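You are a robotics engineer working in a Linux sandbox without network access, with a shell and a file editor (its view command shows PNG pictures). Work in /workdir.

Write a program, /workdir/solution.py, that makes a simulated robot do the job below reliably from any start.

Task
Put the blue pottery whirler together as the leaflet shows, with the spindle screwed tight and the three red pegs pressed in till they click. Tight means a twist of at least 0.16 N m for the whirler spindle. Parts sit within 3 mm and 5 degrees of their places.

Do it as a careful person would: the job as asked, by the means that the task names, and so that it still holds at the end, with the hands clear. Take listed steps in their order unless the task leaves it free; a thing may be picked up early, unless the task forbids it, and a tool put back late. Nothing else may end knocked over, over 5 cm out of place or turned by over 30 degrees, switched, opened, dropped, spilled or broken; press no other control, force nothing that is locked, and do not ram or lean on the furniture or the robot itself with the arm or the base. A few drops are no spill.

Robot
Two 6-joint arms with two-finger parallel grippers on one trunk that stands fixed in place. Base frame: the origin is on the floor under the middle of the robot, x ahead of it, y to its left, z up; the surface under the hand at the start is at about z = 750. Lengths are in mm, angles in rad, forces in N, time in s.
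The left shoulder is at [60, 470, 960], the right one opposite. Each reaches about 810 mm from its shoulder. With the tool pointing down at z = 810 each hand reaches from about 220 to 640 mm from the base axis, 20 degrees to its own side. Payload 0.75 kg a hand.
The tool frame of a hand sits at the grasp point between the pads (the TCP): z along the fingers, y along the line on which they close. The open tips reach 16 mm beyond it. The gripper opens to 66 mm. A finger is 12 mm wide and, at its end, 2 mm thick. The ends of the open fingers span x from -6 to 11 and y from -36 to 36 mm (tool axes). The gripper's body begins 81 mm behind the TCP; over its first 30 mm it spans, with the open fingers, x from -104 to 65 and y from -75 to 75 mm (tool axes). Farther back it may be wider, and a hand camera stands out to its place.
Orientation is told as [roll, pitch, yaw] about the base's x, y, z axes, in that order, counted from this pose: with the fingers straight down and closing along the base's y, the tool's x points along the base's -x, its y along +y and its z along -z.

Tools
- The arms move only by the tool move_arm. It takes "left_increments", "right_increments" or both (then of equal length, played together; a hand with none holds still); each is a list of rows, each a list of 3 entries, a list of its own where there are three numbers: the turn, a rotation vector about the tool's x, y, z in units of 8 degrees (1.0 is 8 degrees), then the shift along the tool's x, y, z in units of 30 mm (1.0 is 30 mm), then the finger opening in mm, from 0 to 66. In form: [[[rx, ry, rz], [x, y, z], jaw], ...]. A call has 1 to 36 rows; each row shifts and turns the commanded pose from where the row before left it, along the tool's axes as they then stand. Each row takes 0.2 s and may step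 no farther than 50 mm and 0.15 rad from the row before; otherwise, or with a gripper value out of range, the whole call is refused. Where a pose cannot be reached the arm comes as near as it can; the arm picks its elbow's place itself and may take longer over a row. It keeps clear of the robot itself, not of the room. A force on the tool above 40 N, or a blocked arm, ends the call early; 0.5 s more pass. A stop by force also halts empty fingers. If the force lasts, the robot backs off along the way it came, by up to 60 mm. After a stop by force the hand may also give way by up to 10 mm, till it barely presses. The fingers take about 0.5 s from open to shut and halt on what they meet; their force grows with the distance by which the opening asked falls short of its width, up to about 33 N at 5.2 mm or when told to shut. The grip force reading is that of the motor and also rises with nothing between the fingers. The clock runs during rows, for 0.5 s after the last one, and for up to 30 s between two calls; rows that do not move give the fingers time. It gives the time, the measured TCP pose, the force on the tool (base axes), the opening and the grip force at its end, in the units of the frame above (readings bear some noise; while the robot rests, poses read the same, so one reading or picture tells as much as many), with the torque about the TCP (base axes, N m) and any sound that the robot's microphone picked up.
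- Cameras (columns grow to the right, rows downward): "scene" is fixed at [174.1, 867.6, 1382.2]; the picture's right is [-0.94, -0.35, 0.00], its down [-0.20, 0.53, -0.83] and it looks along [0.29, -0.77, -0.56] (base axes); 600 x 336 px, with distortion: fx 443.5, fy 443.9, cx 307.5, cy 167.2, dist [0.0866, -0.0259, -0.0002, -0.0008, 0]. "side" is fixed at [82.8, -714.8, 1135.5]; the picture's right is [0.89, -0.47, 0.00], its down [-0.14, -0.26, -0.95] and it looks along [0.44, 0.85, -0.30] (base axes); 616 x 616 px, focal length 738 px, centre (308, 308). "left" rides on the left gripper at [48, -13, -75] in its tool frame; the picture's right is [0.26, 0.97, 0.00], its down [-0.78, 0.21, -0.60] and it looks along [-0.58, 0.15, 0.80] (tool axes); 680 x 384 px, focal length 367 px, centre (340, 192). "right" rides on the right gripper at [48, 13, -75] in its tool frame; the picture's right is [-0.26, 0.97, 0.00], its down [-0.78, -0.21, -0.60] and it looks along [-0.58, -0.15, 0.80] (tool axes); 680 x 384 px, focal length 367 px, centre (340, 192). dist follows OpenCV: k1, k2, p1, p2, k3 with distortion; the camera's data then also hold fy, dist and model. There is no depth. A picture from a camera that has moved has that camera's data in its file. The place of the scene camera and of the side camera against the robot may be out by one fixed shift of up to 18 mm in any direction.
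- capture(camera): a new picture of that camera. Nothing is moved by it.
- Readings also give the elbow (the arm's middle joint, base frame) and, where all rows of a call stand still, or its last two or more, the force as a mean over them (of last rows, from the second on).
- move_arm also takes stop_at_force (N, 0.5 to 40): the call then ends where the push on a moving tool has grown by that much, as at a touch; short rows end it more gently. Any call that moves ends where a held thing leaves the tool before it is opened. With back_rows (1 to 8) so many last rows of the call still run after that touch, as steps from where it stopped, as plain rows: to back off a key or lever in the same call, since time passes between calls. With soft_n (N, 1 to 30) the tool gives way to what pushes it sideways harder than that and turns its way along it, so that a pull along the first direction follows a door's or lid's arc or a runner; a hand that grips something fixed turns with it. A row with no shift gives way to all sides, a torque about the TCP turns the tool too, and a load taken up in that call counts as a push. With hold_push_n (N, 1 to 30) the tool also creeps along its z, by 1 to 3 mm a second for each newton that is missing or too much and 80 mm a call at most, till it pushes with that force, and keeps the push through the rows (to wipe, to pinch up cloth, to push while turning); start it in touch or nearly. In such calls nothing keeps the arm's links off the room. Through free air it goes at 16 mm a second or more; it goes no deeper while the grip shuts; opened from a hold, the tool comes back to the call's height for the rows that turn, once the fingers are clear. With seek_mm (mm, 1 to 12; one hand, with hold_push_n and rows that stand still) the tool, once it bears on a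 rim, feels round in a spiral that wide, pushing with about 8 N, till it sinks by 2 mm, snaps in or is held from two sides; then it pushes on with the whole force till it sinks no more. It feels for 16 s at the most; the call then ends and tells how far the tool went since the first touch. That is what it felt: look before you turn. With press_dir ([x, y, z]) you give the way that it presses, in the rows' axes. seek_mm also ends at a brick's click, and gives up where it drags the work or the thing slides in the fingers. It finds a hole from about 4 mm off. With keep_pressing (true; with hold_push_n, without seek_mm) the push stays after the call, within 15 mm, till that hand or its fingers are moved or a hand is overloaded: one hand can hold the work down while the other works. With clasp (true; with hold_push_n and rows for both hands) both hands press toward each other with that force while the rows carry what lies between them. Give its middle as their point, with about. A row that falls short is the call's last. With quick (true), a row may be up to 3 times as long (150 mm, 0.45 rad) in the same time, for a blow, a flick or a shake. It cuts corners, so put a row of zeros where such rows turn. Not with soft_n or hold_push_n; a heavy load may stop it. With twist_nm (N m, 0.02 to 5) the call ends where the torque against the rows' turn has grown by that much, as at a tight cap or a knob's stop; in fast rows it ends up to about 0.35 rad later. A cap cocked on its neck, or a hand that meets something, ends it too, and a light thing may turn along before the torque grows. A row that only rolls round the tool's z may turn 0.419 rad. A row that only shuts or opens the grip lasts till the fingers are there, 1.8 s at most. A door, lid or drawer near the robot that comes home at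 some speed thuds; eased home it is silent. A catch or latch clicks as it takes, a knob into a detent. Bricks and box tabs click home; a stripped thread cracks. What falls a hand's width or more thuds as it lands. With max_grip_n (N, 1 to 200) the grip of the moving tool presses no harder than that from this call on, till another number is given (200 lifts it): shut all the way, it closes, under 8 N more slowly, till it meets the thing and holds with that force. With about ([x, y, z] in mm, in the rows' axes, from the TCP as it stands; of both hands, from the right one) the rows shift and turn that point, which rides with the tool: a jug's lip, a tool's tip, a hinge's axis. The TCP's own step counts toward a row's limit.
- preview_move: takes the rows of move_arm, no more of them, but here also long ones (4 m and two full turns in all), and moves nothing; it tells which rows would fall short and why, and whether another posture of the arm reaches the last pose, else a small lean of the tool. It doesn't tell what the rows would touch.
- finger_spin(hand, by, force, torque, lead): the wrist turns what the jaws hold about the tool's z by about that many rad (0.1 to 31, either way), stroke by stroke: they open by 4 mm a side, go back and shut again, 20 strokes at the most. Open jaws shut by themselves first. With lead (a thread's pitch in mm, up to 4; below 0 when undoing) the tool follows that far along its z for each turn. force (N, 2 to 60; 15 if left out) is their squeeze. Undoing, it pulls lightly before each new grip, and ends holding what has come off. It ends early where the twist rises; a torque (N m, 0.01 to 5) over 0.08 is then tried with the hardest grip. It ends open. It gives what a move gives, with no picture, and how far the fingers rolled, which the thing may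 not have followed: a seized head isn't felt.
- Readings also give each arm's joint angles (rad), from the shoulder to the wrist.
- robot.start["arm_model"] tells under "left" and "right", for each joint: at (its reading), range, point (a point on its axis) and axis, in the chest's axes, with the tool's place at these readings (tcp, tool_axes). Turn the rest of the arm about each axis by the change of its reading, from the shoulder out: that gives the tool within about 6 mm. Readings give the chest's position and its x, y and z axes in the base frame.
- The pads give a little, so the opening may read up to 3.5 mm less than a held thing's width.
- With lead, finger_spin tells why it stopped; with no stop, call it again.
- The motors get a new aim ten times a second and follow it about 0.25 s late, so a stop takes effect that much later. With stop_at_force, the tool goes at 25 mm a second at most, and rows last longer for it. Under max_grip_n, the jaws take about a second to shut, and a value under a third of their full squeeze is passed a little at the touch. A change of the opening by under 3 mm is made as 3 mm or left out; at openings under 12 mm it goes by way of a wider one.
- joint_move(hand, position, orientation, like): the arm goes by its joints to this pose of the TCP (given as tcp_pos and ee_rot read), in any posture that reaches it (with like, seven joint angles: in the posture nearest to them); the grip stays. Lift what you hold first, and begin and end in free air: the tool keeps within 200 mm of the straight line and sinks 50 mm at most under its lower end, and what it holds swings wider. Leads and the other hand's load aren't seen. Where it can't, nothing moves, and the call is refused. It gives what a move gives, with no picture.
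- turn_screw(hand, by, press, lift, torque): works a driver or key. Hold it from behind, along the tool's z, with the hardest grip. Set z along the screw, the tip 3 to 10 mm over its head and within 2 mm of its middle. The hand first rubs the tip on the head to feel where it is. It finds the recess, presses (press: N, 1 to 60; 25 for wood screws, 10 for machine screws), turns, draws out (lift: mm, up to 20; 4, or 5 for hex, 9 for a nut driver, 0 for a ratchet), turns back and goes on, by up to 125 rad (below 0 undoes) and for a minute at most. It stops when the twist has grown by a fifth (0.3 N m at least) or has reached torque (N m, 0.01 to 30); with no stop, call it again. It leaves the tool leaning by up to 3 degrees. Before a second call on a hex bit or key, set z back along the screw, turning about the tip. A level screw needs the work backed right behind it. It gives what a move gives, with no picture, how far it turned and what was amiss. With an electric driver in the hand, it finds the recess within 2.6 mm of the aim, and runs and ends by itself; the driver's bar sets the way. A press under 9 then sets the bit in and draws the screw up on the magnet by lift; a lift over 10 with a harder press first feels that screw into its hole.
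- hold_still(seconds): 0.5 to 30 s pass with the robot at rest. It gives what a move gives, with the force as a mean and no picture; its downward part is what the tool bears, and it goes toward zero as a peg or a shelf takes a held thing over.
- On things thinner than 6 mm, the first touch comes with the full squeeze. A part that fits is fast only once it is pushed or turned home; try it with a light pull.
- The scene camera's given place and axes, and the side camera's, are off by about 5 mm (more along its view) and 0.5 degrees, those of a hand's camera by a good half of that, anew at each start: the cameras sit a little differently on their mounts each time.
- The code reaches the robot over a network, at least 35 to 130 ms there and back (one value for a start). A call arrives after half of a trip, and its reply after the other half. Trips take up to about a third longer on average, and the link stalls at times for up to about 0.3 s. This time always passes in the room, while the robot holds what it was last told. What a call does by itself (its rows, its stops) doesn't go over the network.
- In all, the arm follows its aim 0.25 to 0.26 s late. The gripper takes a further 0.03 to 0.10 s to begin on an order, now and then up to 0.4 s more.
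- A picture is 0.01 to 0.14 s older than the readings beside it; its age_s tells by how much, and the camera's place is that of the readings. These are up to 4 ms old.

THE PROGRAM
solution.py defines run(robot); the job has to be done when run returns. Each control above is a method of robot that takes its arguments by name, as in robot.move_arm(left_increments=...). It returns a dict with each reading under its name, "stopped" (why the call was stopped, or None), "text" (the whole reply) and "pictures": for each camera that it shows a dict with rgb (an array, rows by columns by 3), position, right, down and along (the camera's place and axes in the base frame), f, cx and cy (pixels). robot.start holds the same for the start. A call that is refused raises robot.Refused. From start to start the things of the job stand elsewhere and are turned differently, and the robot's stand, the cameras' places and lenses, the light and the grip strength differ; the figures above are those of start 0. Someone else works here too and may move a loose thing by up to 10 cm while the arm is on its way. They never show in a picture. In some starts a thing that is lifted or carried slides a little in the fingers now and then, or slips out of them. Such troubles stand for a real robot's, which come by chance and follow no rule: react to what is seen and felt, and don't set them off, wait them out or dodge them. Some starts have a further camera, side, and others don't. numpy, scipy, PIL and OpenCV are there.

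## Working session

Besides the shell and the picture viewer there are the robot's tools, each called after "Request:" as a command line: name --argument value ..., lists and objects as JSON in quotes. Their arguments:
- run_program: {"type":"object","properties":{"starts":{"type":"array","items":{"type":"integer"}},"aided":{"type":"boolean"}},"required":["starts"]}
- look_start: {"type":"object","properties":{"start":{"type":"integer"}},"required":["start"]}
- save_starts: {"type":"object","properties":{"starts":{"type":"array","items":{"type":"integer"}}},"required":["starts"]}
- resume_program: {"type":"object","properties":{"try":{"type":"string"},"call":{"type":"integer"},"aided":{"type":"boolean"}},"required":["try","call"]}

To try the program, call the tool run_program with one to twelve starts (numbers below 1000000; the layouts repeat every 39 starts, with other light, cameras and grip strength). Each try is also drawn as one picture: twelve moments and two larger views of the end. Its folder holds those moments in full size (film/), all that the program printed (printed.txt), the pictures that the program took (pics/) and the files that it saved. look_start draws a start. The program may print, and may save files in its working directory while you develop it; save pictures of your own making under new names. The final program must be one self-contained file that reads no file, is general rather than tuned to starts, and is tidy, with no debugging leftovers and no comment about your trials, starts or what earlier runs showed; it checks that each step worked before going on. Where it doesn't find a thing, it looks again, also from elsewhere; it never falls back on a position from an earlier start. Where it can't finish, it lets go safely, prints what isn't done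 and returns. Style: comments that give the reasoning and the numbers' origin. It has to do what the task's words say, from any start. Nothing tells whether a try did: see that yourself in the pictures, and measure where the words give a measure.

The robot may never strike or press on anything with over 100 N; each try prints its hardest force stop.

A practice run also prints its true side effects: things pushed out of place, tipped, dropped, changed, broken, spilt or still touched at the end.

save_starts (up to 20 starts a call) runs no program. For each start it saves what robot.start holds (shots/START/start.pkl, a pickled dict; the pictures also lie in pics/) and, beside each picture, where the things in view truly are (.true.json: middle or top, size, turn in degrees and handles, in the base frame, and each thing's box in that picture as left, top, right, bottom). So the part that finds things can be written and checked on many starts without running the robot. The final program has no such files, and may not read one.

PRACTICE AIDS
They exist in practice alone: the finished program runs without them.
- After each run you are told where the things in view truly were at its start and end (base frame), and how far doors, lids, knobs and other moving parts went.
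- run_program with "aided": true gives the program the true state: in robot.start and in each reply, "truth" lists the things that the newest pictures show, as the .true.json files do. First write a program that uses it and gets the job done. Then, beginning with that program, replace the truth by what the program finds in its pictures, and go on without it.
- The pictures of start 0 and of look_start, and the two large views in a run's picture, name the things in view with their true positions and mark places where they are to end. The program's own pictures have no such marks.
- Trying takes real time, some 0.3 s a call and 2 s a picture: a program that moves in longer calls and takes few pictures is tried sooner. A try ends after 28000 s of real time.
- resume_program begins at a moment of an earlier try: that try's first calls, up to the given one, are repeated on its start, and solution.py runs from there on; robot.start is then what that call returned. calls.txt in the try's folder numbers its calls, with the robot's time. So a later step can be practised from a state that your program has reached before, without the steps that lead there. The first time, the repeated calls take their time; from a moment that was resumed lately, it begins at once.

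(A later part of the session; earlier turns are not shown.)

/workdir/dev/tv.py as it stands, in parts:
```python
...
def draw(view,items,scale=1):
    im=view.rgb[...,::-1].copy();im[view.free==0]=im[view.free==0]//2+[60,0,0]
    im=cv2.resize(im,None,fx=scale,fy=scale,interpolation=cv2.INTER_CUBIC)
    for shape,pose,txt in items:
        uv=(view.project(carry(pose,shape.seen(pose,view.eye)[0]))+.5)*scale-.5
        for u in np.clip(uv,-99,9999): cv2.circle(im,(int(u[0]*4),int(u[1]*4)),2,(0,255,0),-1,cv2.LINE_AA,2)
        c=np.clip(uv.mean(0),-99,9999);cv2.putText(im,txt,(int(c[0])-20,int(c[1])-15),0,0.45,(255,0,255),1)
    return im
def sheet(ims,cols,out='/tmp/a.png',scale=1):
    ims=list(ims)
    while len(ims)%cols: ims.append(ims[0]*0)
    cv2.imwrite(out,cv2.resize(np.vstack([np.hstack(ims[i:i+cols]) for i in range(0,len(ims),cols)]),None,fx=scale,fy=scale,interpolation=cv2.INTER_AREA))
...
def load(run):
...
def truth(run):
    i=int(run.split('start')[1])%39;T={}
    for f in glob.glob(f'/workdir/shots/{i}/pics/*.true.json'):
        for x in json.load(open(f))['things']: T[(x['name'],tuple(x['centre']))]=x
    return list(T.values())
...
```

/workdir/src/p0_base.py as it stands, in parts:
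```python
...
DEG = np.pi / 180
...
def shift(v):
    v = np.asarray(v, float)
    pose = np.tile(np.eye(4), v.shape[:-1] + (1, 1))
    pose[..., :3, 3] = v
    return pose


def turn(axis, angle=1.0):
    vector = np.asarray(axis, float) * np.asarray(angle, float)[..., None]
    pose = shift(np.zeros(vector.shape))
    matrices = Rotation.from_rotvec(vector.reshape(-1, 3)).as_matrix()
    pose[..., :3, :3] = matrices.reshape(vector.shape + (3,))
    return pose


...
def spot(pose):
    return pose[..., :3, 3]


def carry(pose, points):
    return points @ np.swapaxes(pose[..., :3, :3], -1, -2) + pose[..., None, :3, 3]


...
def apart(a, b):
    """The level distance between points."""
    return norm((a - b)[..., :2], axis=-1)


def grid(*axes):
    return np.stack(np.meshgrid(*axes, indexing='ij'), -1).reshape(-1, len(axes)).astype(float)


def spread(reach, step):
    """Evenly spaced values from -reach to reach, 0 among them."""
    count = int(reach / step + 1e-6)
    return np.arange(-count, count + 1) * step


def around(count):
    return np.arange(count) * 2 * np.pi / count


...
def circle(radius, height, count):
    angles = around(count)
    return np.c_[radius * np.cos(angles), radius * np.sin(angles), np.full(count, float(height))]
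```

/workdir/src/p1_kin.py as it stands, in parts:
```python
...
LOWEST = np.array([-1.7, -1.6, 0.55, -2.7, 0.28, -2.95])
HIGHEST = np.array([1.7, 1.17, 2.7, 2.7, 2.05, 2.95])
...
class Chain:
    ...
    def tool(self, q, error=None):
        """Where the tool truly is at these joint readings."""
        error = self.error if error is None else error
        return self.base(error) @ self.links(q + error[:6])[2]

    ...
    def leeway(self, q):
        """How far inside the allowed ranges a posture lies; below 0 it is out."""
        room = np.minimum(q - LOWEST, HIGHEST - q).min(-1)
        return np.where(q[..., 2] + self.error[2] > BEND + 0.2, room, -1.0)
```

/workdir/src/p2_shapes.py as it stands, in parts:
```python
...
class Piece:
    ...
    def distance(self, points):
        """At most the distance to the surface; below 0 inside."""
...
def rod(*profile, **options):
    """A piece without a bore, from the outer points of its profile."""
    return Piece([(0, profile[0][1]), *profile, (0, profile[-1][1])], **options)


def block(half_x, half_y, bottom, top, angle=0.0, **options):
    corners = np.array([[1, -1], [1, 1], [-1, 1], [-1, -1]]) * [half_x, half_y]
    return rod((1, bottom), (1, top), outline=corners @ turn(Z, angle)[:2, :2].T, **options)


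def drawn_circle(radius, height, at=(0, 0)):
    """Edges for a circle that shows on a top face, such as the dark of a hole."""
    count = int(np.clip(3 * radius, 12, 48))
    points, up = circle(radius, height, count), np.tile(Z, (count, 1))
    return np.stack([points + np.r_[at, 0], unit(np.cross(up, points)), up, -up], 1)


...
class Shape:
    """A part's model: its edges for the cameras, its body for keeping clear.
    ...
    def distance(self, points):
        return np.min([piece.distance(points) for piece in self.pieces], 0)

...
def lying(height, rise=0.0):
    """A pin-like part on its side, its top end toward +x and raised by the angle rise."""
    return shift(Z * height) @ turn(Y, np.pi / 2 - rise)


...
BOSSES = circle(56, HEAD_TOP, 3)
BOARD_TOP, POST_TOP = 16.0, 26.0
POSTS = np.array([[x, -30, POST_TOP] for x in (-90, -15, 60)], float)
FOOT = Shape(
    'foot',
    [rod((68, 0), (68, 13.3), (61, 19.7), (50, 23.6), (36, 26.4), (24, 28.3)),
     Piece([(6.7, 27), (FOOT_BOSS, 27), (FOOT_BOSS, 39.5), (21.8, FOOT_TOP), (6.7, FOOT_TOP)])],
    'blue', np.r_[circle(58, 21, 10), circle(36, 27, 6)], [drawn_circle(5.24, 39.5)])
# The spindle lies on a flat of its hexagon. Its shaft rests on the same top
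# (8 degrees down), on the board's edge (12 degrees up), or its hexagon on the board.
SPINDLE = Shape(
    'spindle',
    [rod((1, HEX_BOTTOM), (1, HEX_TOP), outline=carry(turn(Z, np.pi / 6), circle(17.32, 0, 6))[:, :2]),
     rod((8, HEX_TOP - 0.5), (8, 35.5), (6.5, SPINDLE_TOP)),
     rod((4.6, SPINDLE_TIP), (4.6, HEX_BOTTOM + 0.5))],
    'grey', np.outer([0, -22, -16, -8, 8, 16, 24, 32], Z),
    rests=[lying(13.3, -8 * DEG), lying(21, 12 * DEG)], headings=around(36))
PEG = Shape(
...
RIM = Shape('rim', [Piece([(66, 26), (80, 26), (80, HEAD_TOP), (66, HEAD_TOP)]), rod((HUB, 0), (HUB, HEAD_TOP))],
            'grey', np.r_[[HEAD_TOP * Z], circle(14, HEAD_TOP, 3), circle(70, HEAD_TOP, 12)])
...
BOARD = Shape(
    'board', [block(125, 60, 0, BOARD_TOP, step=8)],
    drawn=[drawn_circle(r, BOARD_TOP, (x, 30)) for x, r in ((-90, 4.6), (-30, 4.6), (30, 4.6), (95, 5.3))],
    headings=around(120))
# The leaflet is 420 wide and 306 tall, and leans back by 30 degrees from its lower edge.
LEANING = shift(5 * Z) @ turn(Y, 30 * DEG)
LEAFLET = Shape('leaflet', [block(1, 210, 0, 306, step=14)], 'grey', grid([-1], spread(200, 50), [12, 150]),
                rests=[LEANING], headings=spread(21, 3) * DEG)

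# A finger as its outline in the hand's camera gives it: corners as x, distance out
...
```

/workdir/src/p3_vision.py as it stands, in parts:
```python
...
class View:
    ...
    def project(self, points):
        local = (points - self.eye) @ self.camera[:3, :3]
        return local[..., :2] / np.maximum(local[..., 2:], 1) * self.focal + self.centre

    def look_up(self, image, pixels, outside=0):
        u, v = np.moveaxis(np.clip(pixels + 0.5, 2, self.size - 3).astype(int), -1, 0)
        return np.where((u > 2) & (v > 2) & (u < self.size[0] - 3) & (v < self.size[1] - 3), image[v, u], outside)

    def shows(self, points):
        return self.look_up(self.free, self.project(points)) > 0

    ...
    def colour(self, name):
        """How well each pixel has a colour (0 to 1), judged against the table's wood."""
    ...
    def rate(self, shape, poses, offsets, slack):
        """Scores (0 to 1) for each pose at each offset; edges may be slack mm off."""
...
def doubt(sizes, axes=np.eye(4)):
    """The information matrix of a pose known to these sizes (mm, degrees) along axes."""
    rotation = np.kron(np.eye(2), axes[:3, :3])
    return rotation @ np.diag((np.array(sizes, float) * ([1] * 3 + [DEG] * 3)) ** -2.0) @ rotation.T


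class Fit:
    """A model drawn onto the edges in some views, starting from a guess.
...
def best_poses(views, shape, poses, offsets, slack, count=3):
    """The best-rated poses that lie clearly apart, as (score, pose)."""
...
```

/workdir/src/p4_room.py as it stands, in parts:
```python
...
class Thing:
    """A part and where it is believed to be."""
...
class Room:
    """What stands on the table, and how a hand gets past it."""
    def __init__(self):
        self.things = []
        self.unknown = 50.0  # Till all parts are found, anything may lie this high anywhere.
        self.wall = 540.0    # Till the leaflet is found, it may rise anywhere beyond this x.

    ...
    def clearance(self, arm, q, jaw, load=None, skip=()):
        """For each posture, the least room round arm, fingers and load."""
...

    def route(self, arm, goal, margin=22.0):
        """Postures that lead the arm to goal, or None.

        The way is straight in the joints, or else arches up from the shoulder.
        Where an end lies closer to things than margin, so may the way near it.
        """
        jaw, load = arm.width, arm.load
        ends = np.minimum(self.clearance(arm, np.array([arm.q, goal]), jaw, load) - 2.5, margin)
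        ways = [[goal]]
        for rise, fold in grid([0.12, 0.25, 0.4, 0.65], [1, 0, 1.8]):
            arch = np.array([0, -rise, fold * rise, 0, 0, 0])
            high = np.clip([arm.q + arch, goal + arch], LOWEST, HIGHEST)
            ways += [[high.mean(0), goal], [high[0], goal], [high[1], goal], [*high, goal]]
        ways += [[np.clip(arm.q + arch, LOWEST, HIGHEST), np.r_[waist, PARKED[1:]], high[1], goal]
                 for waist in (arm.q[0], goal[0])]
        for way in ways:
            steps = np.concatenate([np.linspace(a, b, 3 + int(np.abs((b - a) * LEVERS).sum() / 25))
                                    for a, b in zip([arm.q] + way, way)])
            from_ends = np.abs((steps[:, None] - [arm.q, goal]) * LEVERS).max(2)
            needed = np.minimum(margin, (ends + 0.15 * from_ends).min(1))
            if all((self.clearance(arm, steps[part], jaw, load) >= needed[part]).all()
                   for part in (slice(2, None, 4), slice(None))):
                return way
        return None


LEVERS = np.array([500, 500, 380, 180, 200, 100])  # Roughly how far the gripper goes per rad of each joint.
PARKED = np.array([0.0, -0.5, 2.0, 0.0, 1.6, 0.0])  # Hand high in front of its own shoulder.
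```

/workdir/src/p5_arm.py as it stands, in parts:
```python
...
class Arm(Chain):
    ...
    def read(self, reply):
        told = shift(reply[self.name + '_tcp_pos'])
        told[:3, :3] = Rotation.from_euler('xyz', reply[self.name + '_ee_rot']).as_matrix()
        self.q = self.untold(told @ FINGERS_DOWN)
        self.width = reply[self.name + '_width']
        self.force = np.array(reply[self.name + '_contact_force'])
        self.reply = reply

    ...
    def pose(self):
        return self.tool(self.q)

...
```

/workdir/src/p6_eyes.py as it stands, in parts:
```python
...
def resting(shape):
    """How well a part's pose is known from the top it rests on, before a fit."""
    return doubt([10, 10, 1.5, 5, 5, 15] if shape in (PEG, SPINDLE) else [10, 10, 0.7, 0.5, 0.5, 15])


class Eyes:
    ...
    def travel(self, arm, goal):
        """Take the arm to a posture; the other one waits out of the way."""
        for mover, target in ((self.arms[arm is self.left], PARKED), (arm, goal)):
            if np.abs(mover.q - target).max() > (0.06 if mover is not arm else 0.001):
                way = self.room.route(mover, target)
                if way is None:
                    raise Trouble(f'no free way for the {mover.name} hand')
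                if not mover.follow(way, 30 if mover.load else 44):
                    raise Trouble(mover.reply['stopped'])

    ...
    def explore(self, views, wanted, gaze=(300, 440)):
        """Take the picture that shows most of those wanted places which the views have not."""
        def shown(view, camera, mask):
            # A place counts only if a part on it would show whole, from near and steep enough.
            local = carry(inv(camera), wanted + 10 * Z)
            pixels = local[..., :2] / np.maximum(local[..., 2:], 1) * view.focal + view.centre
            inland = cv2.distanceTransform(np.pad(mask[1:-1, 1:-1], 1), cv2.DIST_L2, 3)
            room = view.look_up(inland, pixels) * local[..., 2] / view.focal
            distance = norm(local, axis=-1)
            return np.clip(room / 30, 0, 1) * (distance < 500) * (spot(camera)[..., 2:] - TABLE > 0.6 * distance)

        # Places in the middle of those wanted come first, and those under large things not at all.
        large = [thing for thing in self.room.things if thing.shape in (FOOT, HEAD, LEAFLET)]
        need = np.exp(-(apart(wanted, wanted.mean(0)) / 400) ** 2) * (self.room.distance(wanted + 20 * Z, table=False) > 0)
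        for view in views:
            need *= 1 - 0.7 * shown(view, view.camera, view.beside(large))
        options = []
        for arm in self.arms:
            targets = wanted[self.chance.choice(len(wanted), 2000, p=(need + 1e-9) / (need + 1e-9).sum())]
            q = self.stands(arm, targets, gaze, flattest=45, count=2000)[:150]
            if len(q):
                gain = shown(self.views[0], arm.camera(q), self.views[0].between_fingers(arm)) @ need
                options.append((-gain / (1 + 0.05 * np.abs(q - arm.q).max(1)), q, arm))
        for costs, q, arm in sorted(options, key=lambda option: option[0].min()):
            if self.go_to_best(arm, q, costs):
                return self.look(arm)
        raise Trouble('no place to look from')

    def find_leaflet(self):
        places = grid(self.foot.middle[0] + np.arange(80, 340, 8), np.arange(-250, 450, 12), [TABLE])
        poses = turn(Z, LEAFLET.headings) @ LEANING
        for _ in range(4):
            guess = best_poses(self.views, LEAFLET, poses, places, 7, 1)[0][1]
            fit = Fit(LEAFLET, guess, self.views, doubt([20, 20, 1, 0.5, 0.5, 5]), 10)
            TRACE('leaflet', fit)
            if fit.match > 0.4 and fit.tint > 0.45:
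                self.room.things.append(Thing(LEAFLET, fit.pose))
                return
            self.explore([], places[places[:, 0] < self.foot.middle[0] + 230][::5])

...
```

```bash
cd /workdir; for s in 0 32 27 3; do echo == $s; grep -c calib runs/010_start$s/trace.txt; grep -E 'board|leaflet \[' runs/010_start$s/trace.txt | cut -c1-110;  grep calib runs/010_start$s/trace.txt | tail -1; done; echo; grep -v calib runs/010_start1/trace.txt | cut -c1-130 | head -40; grep -v calib runs/010_start12/trace.txt | cut -c1-130
```

```text
== 0
16
#36 t110 c29 leaflet [leaflet [661.56 158.55 755.77] z[0.5  0.04 0.86] m0.95 v0.20 t0.75]
#43 t134 c51 board 0.72 [board [448.82 -89.51 751.62] z[-0.  0.  1.] m0.80 v0.74 t1.00]
#43 t134 c51 thing <leaflet [661.56 158.55 755.77] z[0.5  0.04 0.86]>
#43 t134 c51 thing <board [448.82 -89.51 751.62] z[-0.  0.  1.]>
#36 t110 c22 calib left [foot [461.45 110.16 750.34] z[-0.  0.  1.] m0.94 v0.95 t0.97] 2.95
== 32
16
#36 t119 c29 leaflet [leaflet [685.79 -60.73 754.6 ] z[ 0.51 -0.03  0.86] m0.83 v0.24 t0.82]
#43 t142 c54 board 0.65 [board [ 443.44 -193.36  751.38] z[-0.  0.  1.] m0.82 v0.76 t1.00]
#43 t142 c54 thing <leaflet [685.79 -60.73 754.6 ] z[ 0.51 -0.03  0.86]>
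#43 t142 c54 thing <board [ 443.44 -193.36  751.38] z[-0.  0.  1.]>
#36 t119 c22 calib left [foot [506.08  13.49 748.68] z[-0. -0.  1.] m0.91 v1.00 t0.69] 3.74
== 27
16
#41 t139 c31 leaflet [leaflet [673.11 204.24 755.88] z[ 0.49 -0.04  0.87] m0.95 v0.16 t0.85]
#49 t169 c54 board 0.55 [board [451.19  11.84 751.37] z[-0. -0.  1.] m0.79 v0.55 t1.00]
#49 t169 c54 thing <leaflet [673.11 204.24 755.88] z[ 0.49 -0.04  0.87]>
#49 t169 c54 thing <board [451.19  11.84 751.37] z[-0. -0.  1.]>
#41 t139 c23 calib left [foot [464.2  211.88 750.22] z[-0.  0.  1.] m0.84 v0.90 t0.98] 3.12
== 3
16
#36 t103 c30 leaflet [leaflet [670.55  -1.88 755.66] z[0.5  0.03 0.87] m0.88 v0.18 t0.99]
#43 t128 c53 board 0.77 [board [ 392.56 -153.71  751.49] z[0.   0.01 1.  ] m0.81 v0.94 t1.00]
#43 t128 c53 thing <leaflet [670.55  -1.88 755.66] z[0.5  0.03 0.87]>
#43 t128 c53 thing <board [ 392.56 -153.71  751.49] z[0.   0.01 1.  ]>
#36 t103 c23 calib left [foot [458.87  61.04 748.37] z[-0.   -0.01  1.  ] m0.84 v1.00 t0.81] 4.78

#38 t109 c24 err left [-1.26 -0.61  0.74  1.76 -1.32  3.01] [-0.12 -2.24 -1.78] [-0.03  0.26 -0.02] [-0.01  0.08 -2.2 ] [ 0.04 -0.
#38 t109 c24 err right [-1.82  0.34 -0.26  4.99 -1.22 -2.86] [2.58 2.32 0.44] [-0.22 -0.32 -0.05] [ 0.01 -0.08 -0.04] [ 0.4  -0.15
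#38 t109 c31 leaflet [leaflet [706.61 -73.4  754.85] z[0.51 0.02 0.86] m0.80 v0.21 t0.90]
#45 t135 c37 search 0.85 [peg [404.09  45.16 756.38] z[0.98 0.2  0.03] m0.82 v0.81 t0.99] 3 True
#45 t135 c37 search 0.83 [peg [ 337.87 -193.66  756.19] z[-0.06  1.    0.03] m0.63 v1.00 t0.99] 3 True
#45 t135 c37 search 0.81 [peg [639.55 -43.39 756.19] z[ 0.47 -0.88 -0.01] m0.77 v1.00 t0.93] 3 True
#45 t135 c39 search 0.91 [washer [ 455.65 -300.43  775.56] z[-0. -0.  1.] m0.75 v1.00 t0.98] 3 True
#45 t135 c39 search 0.87 [washer [ 609.08 -285.18  775.55] z[-0.  0.  1.] m0.86 v1.00 t0.98] 3 True
#45 t135 c58 search 0.62 [spindle [ 631.16 -370.78  763.85] z[ 0.64 -0.76 -0.15] m0.29 v1.00 t0.98] 3 True
#45 t135 c58 search 0.61 [spindle [ 631.92 -371.19  762.12] z[-0.99 -0.13 -0.09] m0.27 v1.00 t0.99] 3 True
#45 t135 c58 search 0.58 [spindle [ 320.91 -291.44  771.3 ] z[0.97 0.12 0.19] m0.31 v1.00 t0.99] 3 True
#45 t135 c58 search 0.58 [spindle [ 640.8  -341.49  761.02] z[-0.98 -0.17 -0.09] m0.31 v1.00 t0.63] 3 True
#45 t135 c61 board 0.65 [board [ 543.68 -261.74  751.04] z[-0.01  0.    1.  ] m0.79 v0.85 t1.00]
#54 t195 c81 search 0.62 [spindle [ 631.16 -370.78  763.85] z[ 0.64 -0.76 -0.15] m0.29 v1.00 t0.98] 3 True
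#54 t195 c82 search 0.61 [spindle [ 631.92 -371.19  762.12] z[-0.99 -0.13 -0.09] m0.27 v1.00 t0.99] 3 True
#54 t195 c82 search 0.58 [spindle [ 320.91 -291.44  771.3 ] z[0.97 0.12 0.19] m0.31 v1.00 t0.99] 3 True
#54 t195 c82 search 0.58 [spindle [ 640.8  -341.49  761.02] z[-0.98 -0.17 -0.09] m0.31 v1.00 t0.63] 3 True
#62 t241 c102 search 0.58 [spindle [ 320.91 -291.44  771.3 ] z[0.97 0.12 0.19] m0.31 v1.00 t0.99] 3 True
#62 t241 c102 search 0.57 [spindle [ 464.75 -206.03  772.45] z[-0.18  0.96  0.19] m0.37 v0.72 t0.88] 3 True
#62 t241 c103 search 0.57 [spindle [514.66 199.36 772.11] z[ 0.16 -0.97  0.2 ] m0.42 v0.85 t0.99] 3 True
#62 t241 c103 search 0.56 [spindle [ 291.51 -304.14  770.63] z[0.62 0.77 0.16] m0.27 v0.99 t0.99] 3 True
#69 t280 c107 search 0.61 [head [578.62 178.54 749.29] z[0. 0. 1.] m0.68 v0.63 t0.98] 3 True
#69 t280 c121 search 0.58 [spindle [ 320.91 -291.44  771.3 ] z[0.97 0.12 0.19] m0.31 v1.00 t0.99] 3 True
#69 t280 c121 search 0.57 [spindle [ 464.75 -206.03  772.45] z[-0.18  0.96  0.19] m0.37 v0.72 t0.88] 3 True
#69 t280 c121 search 0.56 [spindle [ 291.51 -304.14  770.63] z[0.62 0.77 0.16] m0.27 v0.99 t0.99] 3 True
#69 t280 c121 search 0.56 [spindle [ 464.41 -199.07  769.94] z[-0.17 -0.96  0.23] m0.31 v0.84 t0.87] 3 True
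#76 t316 c138 search 0.60 [spindle [ 467.28 -219.6   770.16] z[-0.16  0.98  0.13] m0.32 v0.61 t0.88] 3 True
#76 t316 c138 search 0.59 [spindle [ 464.75 -206.03  772.45] z[-0.18  0.96  0.19] m0.37 v0.72 t0.88] 3 True
#76 t316 c138 search 0.59 [spindle [ 415.43 -309.9   770.45] z[0.04 0.97 0.23] m0.36 v0.96 t0.99] 3 True
#76 t316 c138 search 0.59 [spindle [ 499.62 -369.56  763.27] z[ 0.92 -0.37 -0.16] m0.46 v0.84 t0.97] 1 True
#83 t346 c154 search 0.60 [spindle [ 467.28 -219.6   770.16] z[-0.16  0.98  0.13] m0.32 v0.61 t0.88] 3 True
#83 t346 c154 search 0.59 [spindle [ 464.75 -206.03  772.45] z[-0.18  0.96  0.19] m0.37 v0.72 t0.88] 3 True
#83 t346 c154 search 0.59 [spindle [ 415.43 -309.9   770.45] z[0.04 0.97 0.23] m0.36 v0.96 t0.99] 3 True
#83 t346 c154 search 0.59 [spindle [ 499.62 -369.56  763.27] z[ 0.92 -0.37 -0.16] m0.46 v0.84 t0.97] 1 True
#83 t346 c154 thing <foot [518.   -31.32 750.  ] z[0. 0. 1.]>
#83 t346 c154 thing <leaflet [706.61 -73.4  754.85] z[0.51 0.02 0.86]>
#83 t346 c154 thing <peg [404.09  45.16 756.38] z[0.98 0.2  0.03]>
#83 t346 c154 thing <peg [ 337.87 -193.66  756.19] z[-0.06  1.    0.03]>
#83 t346 c154 thing <peg [639.55 -43.39 756.19] z[ 0.47 -0.88 -0.01]>
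#83 t346 c154 thing <washer [ 455.65 -300.43  775.56] z[-0. -0.  1.]>
#35 t111 c23 err left [-0.01  0.06 -0.04 -0.81  1.19 -2.31] [ 1.83 -1.75  1.08] [0.05 0.16 0.04] [-0.03  0.02 -1.36] [ 0.02 -0.04 
#35 t111 c23 err right [-0.91 -0.08 -0.03  2.18  1.76  0.55] [ 2.91  2.74 -2.66] [ 0.11 -0.22 -0.01] [ 0.03 -0.02 -0.1 ] [ 0.3   0
#35 t111 c30 leaflet [leaflet [638.1  191.82 754.86] z[ 0.51 -0.05  0.86] m0.90 v0.23 t0.84]
#35 t111 c34 thing <foot [457.58 117.36 750.  ] z[0. 0. 1.]>
#35 t111 c34 thing <leaflet [638.1  191.82 754.86] z[ 0.51 -0.05  0.86]>
```

```bash
cd /workdir; cat > /tmp/t.py <<'E'
exec(open('/workdir/dev/tv.py').read())
A,V,F=load('010_start1')
p=np.array([463,-190,770.]);ims=[]
for v in V:
    u=v.project(p)
    if v.shows(p) and 40<u[0]<640 and 30<u[1]<350:
        r=int(v.focal*70/norm(v.eye-p));im=cv2.getRectSubPix(v.rgb[...,::-1].copy(),(2*r,2*r),tuple(u));ims.append(cv2.resize(im,(240,240),interpolation=cv2.INTER_CUBIC))
print(len(ims));sheet(ims[:10],5)
E
python3 /tmp/t.py
```

```text
8
```

View /tmp/a.png

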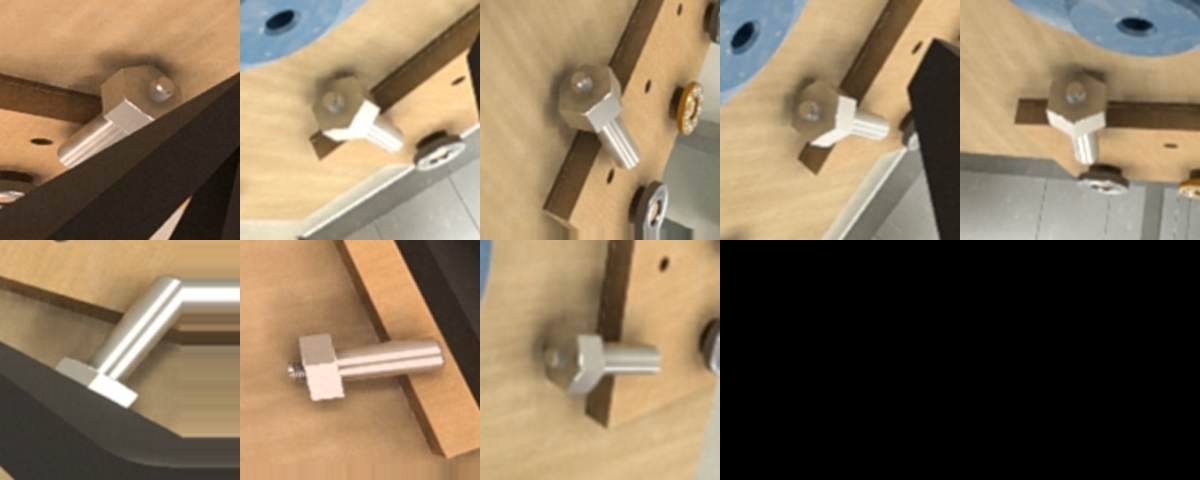

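```bash
cd /workdir; cat > /tmp/t.py <<'E'
exec(open('/workdir/dev/tv.py').read())
for i in range(39):
    for t in truth(f'start{i}'):
        if 'spindle' in t['name'] and t['tilt']!=98: print(i,t['centre'],t['yaw'],t['tilt'],t['foot_top_z'])
        if 'peg' in t['name'] and (t['tilt']!=90 or t['centre'][2]!=758): print('peg',i,t['centre'],t['tilt'])
A,V,F=load('010_start1')
p=np.array([463,-190,772.])
vs=[v for v in V if v.shows(p)]
poses=(turn(Z,around(36))[:,None]@np.array([lying(22,16*DEG)])).reshape(-1,4,4)
off=grid(np.arange(440,490,2),np.arange(-215,-170,2),[750])
ims=[]
sc,g=best_poses(vs,SPINDLE,poses,off,2)[0];print(sc,spot(g),g[:3,2])
f=Fit(SPINDLE,g,vs,resting(SPINDLE));print(spot(f.pose),f.pose[:3,:3],f.match,f.tint)
for v in vs:
    f1=Fit(SPINDLE,f.pose,[v],doubt([.1]*6),1)
    print(V.index(v),round(norm(v.eye-p)),v.rate(SPINDLE,f.pose[None],np.zeros((1,3)),2.8)[0,0],f1.match,f1.tint,v.look_up(cv2.dilate(v.colour('grey'),np.ones((5,5))),v.project(spot(f.pose))))
    u=v.project(p);r=int(v.focal*50/norm(v.eye-p));im=draw(v,[(SPINDLE,f.pose,'')],3);ims.append(cv2.resize(cv2.getRectSubPix(im,(6*r,6*r),tuple(3*u)),(240,240)))
sheet(ims[:10],5)
E
python3 /tmp/t.py
```

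```text
1 [455.0, -194.0, 772.0] 0.0 79 [745.0, 800.0]
12 [572.0, -160.0, 773.0] 163.0 78 [745.0, 800.0]
15 [558.0, -33.0, 771.0] -68.0 77 [741.0, 801.0]
28 [258.0, -124.0, 771.0] 98.0 76 [741.0, 802.0]
33 [430.0, -201.0, 763.0] 69.0 99 [742.0, 783.0]
35 [616.0, -122.0, 771.0] -15.0 80 [748.0, 793.0]
38 [602.0, -193.0, 764.0] 174.0 100 [739.0, 788.0]
0.5307844882964834 [ 462. -191.  772.] [-0.   -0.96  0.28]
[ 464.08 -190.88  771.39] [[ 0.37  0.93 -0.06]
 [-0.21  0.02 -0.98]
 [-0.9   0.38  0.2 ]] 0.625 0.78908455
2 297 0.5254812762822522 0.5196078431372549 0.7 1.0
7 376 0.6137295751633987 0.75 0.47058824 0.55
8 332 0.7045201934851026 0.6193548387096774 0.7352941 1.0
10 238 0.5391172429534372 0.6046511627906976 0.8 1.0
11 376 0.6990449057412302 0.6928104575163399 0.72501844 1.0
12 375 0.6554249660641538 0.7777777777777778 0.58776146 1.0
16 323 0.6039884159314228 0.6507936507936508 0.96153843 1.0
17 356 0.7236816728205829 0.5038167938931297 0.9705882 1.0
19 340 0.7535272205571923 0.4690265486725664 0.9705882 1.0
21 530 0.7287468460244153 0.6178343949044586 0.85294116 1.0
```

```bash
cd /workdir; cat > /tmp/t.py <<'E'
exec(open('/workdir/dev/tv.py').read())
A,V,F=load('010_start12')
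a=A['left'];a.q=V[-1].q;a.load=None;a.width=66
r=Room();r.things=[Thing(FOOT,F),Thing(LEAFLET,shift([638.1,191.8,750])@turn(Z,-.098)@LEANING)]
print(a.q,a.leeway(a.q),r.clearance(a,np.array([a.q,PARKED]),66),r.route(a,PARKED))
st=np.linspace(a.q,PARKED,20);print(r.clearance(a,st,66))
A,V,F=load('010_start1')
P=shift([578.6,178.5,750])
for i,v in enumerate(V):
    m=carry(P,RIM.marks[::2])
    if v.shows(m[0]): print(i,v.arm.name,round(norm(v.eye-m[0])),v.look_up(v.colour('grey'),v.project(m),.4),v.rate(RIM,P[None],np.zeros((1,3)),3.5)[0,0],v.arm.wood, v.look_up(v.colour('warm'),v.project(spot(P)+circle(89,0,8)),.3).mean())
E
python3 /tmp/t.py
```

```text
[0.5  0.95 0.65 0.52 1.62 2.  ] 0.10250173708469013 [ 13.68 200.48] None
[ 13.68  33.27  10.56  -3.76  20.95  33.35  34.39  33.59  40.67  40.33  54.61  79.45 104.55 129.71 154.8  179.68 200.06 207.18 205.11 200.48]
0 right 390 [1.  1.  0.4 0.4 1.  1.  1.  0.4] 0.6841993854224613 [0.56 0.24] 0.50961196
4 right 400 [1.  1.  0.3 1.  0.4 0.4 1.  0.3] 0.5547176641807358 [0.56 0.24] 0.5804522
9 left 312 [1.  0.4 0.3 0.4 0.4 0.4 1.  0.3] 0.4591615556092151 [0.42 0.14] 0.525
10 left 341 [0.99 0.98 0.4  0.4  0.4  0.4  1.   0.4 ] 0.4561079067564075 [0.42 0.14] 0.475
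13 left 467 [0.55 0.55 0.4  0.3  1.   1.   0.4  0.4 ] 0.3910934905529872 [0.42 0.14] 0.475
14 left 370 [0.55 0.55 1.   0.55 1.   1.   0.3  1.  ] 0.6414780827064659 [0.42 0.14] 0.575
24 right 372 [1. 1. 1. 1. 1. 1. 1. 1.] 0.8290636823329139 [0.56 0.24] 0.7118885
25 left 377 [0.55 1.   1.   1.   1.   1.   1.   1.  ] 0.8464417354380124 [0.42 0.14] 0.7417529
26 left 356 [1.  1.  1.  1.  1.  0.4 1.  1. ] 0.7566623212891206 [0.42 0.14] 0.45
27 left 301 [1. 1. 1. 1. 1. 1. 1. 1.] 0.8346702436499842 [0.42 0.14] 0.737545
28 left 362 [0.55 0.55 1.   1.   1.   1.   0.55 1.  ] 0.7774821784026222 [0.42 0.14] 0.56875
29 left 382 [1.   1.   1.   1.   1.   1.   0.55 1.  ] 0.8206152091914533 [0.42 0.14] 0.56483775
30 right 408 [1.  1.  1.  1.  0.4 1.  1.  1. ] 0.7657135382242785 [0.56 0.24] 0.7464091
```

```bash
cd /workdir; python3 - <<'E'
p='/workdir/src/p2_shapes.py';s=open(p).read()
s=s.replace("""# The spindle lies on a flat of its hexagon. Its shaft rests on the same top
# (8 degrees down), on the board's edge (12 degrees up), or its hexagon on the board.""","""# The spindle lies on its hexagon. Its shaft rests on the same top (8 degrees
# down), or on the board's edge (12 degrees up), where it may have rolled onto a corner.""")
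s=s.replace("rests=[lying(13.3, -8 * DEG), lying(21, 12 * DEG)], headings=around(36))","""rests=[lying(13.3, -8 * DEG), lying(21, 12 * DEG), lying(22.5, 12 * DEG) @ turn(Z, 30 * DEG)], headings=around(36))""")
s=s.replace("""    'board', [block(125, 60, 0, BOARD_TOP, step=8)],
""","""    'board', [block(125, 60, 0, BOARD_TOP, step=8)]
    + [rod((14, BOARD_TOP), (14, POST_TOP), (6, POST_TOP + 5), at=post[:2], step=30) for post in POSTS],
""")
s=s.replace("""LEAFLET = Shape('leaflet', [block(1, 210, 0, 306, step=14)], 'grey', grid([-1], spread(200, 50), [12, 150]),
                rests=[LEANING], headings=spread(21, 3) * DEG)
""","""SHEET = Shape('sheet', [block(1, 210, 0, 306, step=14)], 'grey', grid([-1], spread(200, 50), [12, 150]),
              rests=[LEANING], headings=spread(21, 3) * DEG)
LEAFLET = Shape('leaflet', [block(70, 210, 0, 306, at=(69, 0), step=14)])  # With the stand behind it.
""")
open(p,'w').write(s)
p='/workdir/src/p6_eyes.py';s=open(p).read()
s=s.replace("poses = turn(Z, LEAFLET.headings)","poses = turn(Z, SHEET.headings)").replace("best_poses(self.views, LEAFLET","best_poses(self.views, SHEET").replace("Fit(LEAFLET,","Fit(SHEET,")
s=s.replace("doubt([10, 10, 1.5, 5, 5, 15] if","doubt([10, 10, 1.5, 10, 10, 15] if")
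s=s.replace("""        # Places in the middle of those wanted come first, and those under large things not at all.
""","""        # Parts are laid out round the foot, so places near it come first; those under large things are no use.
""").replace("""        need = np.exp(-(apart(wanted, wanted.mean(0)) / 400) ** 2) * (self.room.distance(wanted + 20 * Z, table=False) > 0)
""","""        need = np.exp(-(apart(wanted, self.foot.middle if self.foot else wanted.mean(0)) / 280) ** 2)
        need *= self.room.distance(wanted + 20 * Z, table=False) > 0
""")
s=s.replace("self.room.route(mover, target)","self.room.route(mover, target)")
open(p,'w').write(s)
p='/workdir/src/p4_room.py';s=open(p).read()
a=s.index("    def route(");b=s.index("LEVERS = ")
s=s[:a]+'''    def ways(self, arm, goal):
        """Ways to try: straight in the joints, arching up from the shoulder, or backing into the open first."""
        yield [goal]
        for rise, fold in grid([0.12, 0.25, 0.4], [1, 0]):
            high = np.clip(np.array([arm.q, goal]) + [0, -rise, fold * rise, 0, 0, 0], LOWEST, HIGHEST)
            yield from ([high.mean(0), goal], [high[0], goal], [high[1], goal], [*high, goal])
        exits = []
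        for end in (arm.q, goal):
            near = np.clip(end + self.chance.normal(size=(120, 6)) * 55 / LEVERS, LOWEST, HIGHEST)
            room = [np.minimum(self.clearance(arm, end + share * (near - end), arm.width, arm.load), 70 * share)
                    for share in (0.25, 0.5, 1)]
            exits.append(near[np.argsort(-np.sum(room, 0))[:3]])
        for first, last in itertools.product(*exits):
            middle = (first + last) / 2
            yield from ([first, last, goal], [first, np.r_[middle[0], PARKED[1:3], middle[3:]], last, goal],
                        [first, np.r_[first[0], PARKED[1:]], np.r_[last[0], PARKED[1:]], last, goal])

    def route(self, arm, goal, margin=22.0):
        """Postures that lead the arm to goal, or None. Near a tight end, the way may be as tight."""
        ends = np.minimum(self.clearance(arm, np.array([arm.q, goal]), arm.width, arm.load) - 2.5, margin)
        for way in self.ways(arm, goal):
            steps = np.concatenate([np.linspace(a, b, 3 + int(np.abs((b - a) * LEVERS).sum() / 25))
                                    for a, b in zip([arm.q] + way, way)])
            from_ends = np.abs((steps[:, None] - [arm.q, goal]) * LEVERS).max(2)
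            needed = np.minimum(margin, (ends + 0.15 * from_ends).min(1))
            if all((self.clearance(arm, steps[part], arm.width, arm.load) >= needed[part]).all()
                   for part in (slice(2, None, 4), slice(None))):
                return way
        return None


'''+s[b:]
s=s.replace("""        self.things = []
""","""        self.things, self.chance = [], np.random.default_rng(1)
""")
open(p,'w').write(s)
E
cat > /tmp/t.py <<'E'
exec(open('/workdir/dev/tv.py').read())
A,V,F=load('010_start12')
a=A['left'];a.q=V[-1].q;a.load=None;a.width=66
r=Room();r.things=[Thing(FOOT,F),Thing(LEAFLET,shift([638.1,191.8,750])@turn(Z,-.098)@LEANING)]
t=time.time();print(r.route(a,PARKED),time.time()-t)
# board dims
for run in ['010_start0','010_start3','010_start32','010_start27']:
    A,V,F=load(run)
    L=[l for l in open(f'/workdir/runs/{run}/trace.txt') if 'thing <' in l]
    import re
    def get(n): return [np.array(re.findall(r'-?\d+\.?\d*',l.split('<')[1].split(']')[0]),float) for l in L if '<'+n in l]
    print(run,'pegs z',[p[2] for p in get('peg')],'washer',[p[2] for p in get('washer')],'head',get('head')[0][2],'spindle',get('spindle')[0][2])
    w=get('washer');b=get('board')[0];out=[]
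    for sg in (1,-1):
        d=(w[0]-w[1])*sg;g=shift(np.r_[b[:2],750])@turn(Z,np.arctan2(d[1],d[0]))
        if apart(carry(g,POSTS),w[0]).min()>6: continue
        vs=[v for v in V if v.shows(carry(g,grid([-100,0,100],[-50,50],[16]))).mean()>.4]
        for top in (14,16,17,18,20):
            B=Shape('b',[block(125,60,0,top,step=8)],drawn=[drawn_circle(r,top,(x,30)) for x,r in ((-90,4.6),(-30,4.6),(30,4.6),(95,5.3))])
            f=Fit(B,g,vs,doubt([10,10,5,1,1,5]));out.append((top,round(f.pose[2,3]-750,2),round(f.match,2)))
    print([tuple(map(float,o)) for o in out])
E
python3 /tmp/t.py
```

```text
None 0.28815460205078125
010_start0 pegs z [np.float64(757.12), np.float64(758.35), np.float64(756.77)] washer [np.float64(775.66), np.float64(776.03)] head 750.01 spindle 762.88
[(14.0, 3.65, 0.84), (16.0, 1.64, 0.83), (17.0, 0.62, 0.92), (18.0, -0.3, 0.93), (20.0, -2.33, 0.85)]
010_start3 pegs z [np.float64(757.69), np.float64(757.41), np.float64(756.72)] washer [np.float64(775.46), np.float64(775.71)] head 749.09 spindle 761.54
[(14.0, 3.61, 0.9), (16.0, 1.6, 0.81), (17.0, 0.57, 0.94), (18.0, -0.34, 0.94), (20.0, -2.35, 0.82)]
010_start32 pegs z [np.float64(757.03), np.float64(758.69), np.float64(758.98)] washer [np.float64(775.2), np.float64(776.41)] head 749.73 spindle 761.62
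[(14.0, 3.73, 0.75), (16.0, 1.78, 0.73), (17.0, 0.75, 0.8), (18.0, -0.13, 0.82), (20.0, -2.18, 0.67)]
010_start27 pegs z [np.float64(755.77), np.float64(757.05), np.float64(756.16)] washer [np.float64(775.75), np.float64(775.9)] head 749.76 spindle 763.64
[(14.0, 3.28, 0.76), (16.0, 1.25, 0.75), (17.0, 0.25, 0.76), (18.0, -0.64, 0.77), (20.0, -2.56, 0.75)]
```

```bash
cd /workdir; sed -i 's/BOARD_TOP, POST_TOP = 16.0, 26.0/BOARD_TOP, POST_TOP = 18.0, 26.0/' src/p2_shapes.py; cat > /tmp/t.py <<'E'
exec(open('/workdir/dev/tv.py').read())
A,V,F=load('010_start12')
a=A['left'];a.q=V[-1].q;a.load=None;a.width=66
r=Room();r.things=[Thing(FOOT,F),Thing(LEAFLET,shift([638.1,191.8,750])@turn(Z,-.098)@LEANING)]
print(a.tool(a.q),a.q)
print(r.clearance(a,np.linspace(a.q,PARKED,20),66))
for th in r.things: 
    r2=Room();r2.things=[th];r2.wall=0;r2.unknown=0;print(th.shape.name,r2.clearance(a,np.linspace(a.q,PARKED,20),66))
for k,way in enumerate(r.ways(a,PARKED)):
    if k%6==0:
        steps = np.concatenate([np.linspace(x, b, 3 + int(np.abs((b - x) * LEVERS).sum() / 25)) for x, b in zip([a.q] + way, way)])
        print(k,r.clearance(a,steps,66)[:22].round())
E
python3 /tmp/t.py
```

```text
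[[ -0.04  -0.95  -0.32 505.79]
 [ -0.91   0.17  -0.38 119.83]
 [  0.41   0.27  -0.87 902.47]
 [  0.     0.     0.     1.  ]] [0.5  0.95 0.65 0.52 1.62 2.  ]
[ 27.89   6.09  27.74  33.11  33.6   35.93  38.33  45.47  67.01  89.83 113.56 137.88 162.53 187.31 204.08 206.59 207.63 207.18 205.11 200.48]
foot [ 54.9   75.21  97.4  120.71 142.08 161.99 181.62 200.75 219.5  233.05 230.44 222.69 212.69 201.47 204.08 206.59 207.63 207.18 205.11 200.48]
leaflet [ 27.89   6.09  27.74  33.11  33.6   35.93  38.33  45.47  67.01  89.83 113.56 137.88 162.53 187.31 204.08 206.59 207.63 207.18 205.11 200.48]
0 [28. -9. -4.  2.  7. 12. 18. 24. 30. 34. 33. 34. 34. 33. 34. 33. 36. 35. 34. 35. 33. 38.]
6 [28.  2. 17. 33. 34. 34. 33. 34. 34. 34. 35. 35. 33. 34. 35. 33. 33. 37. 37. 35. 40. 34.]
12 [28. -7.  1.  8. 15. 23. 30. 34. 35. 35. 33. 33. 37. 35. 35. 35. 34. 38. 34. 40. 34. 37.]
18 [28. -7.  1.  8. 15. 23. 30. 34. 35. 35. 33. 33. 38. 37. 35. 34. 33. 33. 36. 39. 34. 38.]
24 [ 28.   7.  28.  34.  36.  33.  35.  45.  63.  81. 100. 100. 103. 106. 109. 113. 116. 120. 123. 127. 131. 135.]
30 [ 28.  -7.  -0.   7.  14.  21.  29.  34.  34.  35.  36.  49.  61.  71.  82.  92. 103. 114. 114. 114. 114. 115.]
36 [28. -3.  7. 18. 29. 36. 33. 33. 38. 37. 39. 40. 34. 37. 40. 45. 53. 53. 57. 61. 66. 71.]
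42 [28. -3.  7. 18. 29. 36. 33. 33. 38. 37. 39. 40. 34. 37. 40. 45. 53. 53. 57. 61. 66. 71.]
48 [28. -6.  2. 10. 19. 27. 36. 34. 34. 41. 33. 35. 34. 39. 35. 34. 41. 50. 50. 53. 57. 60.]
```

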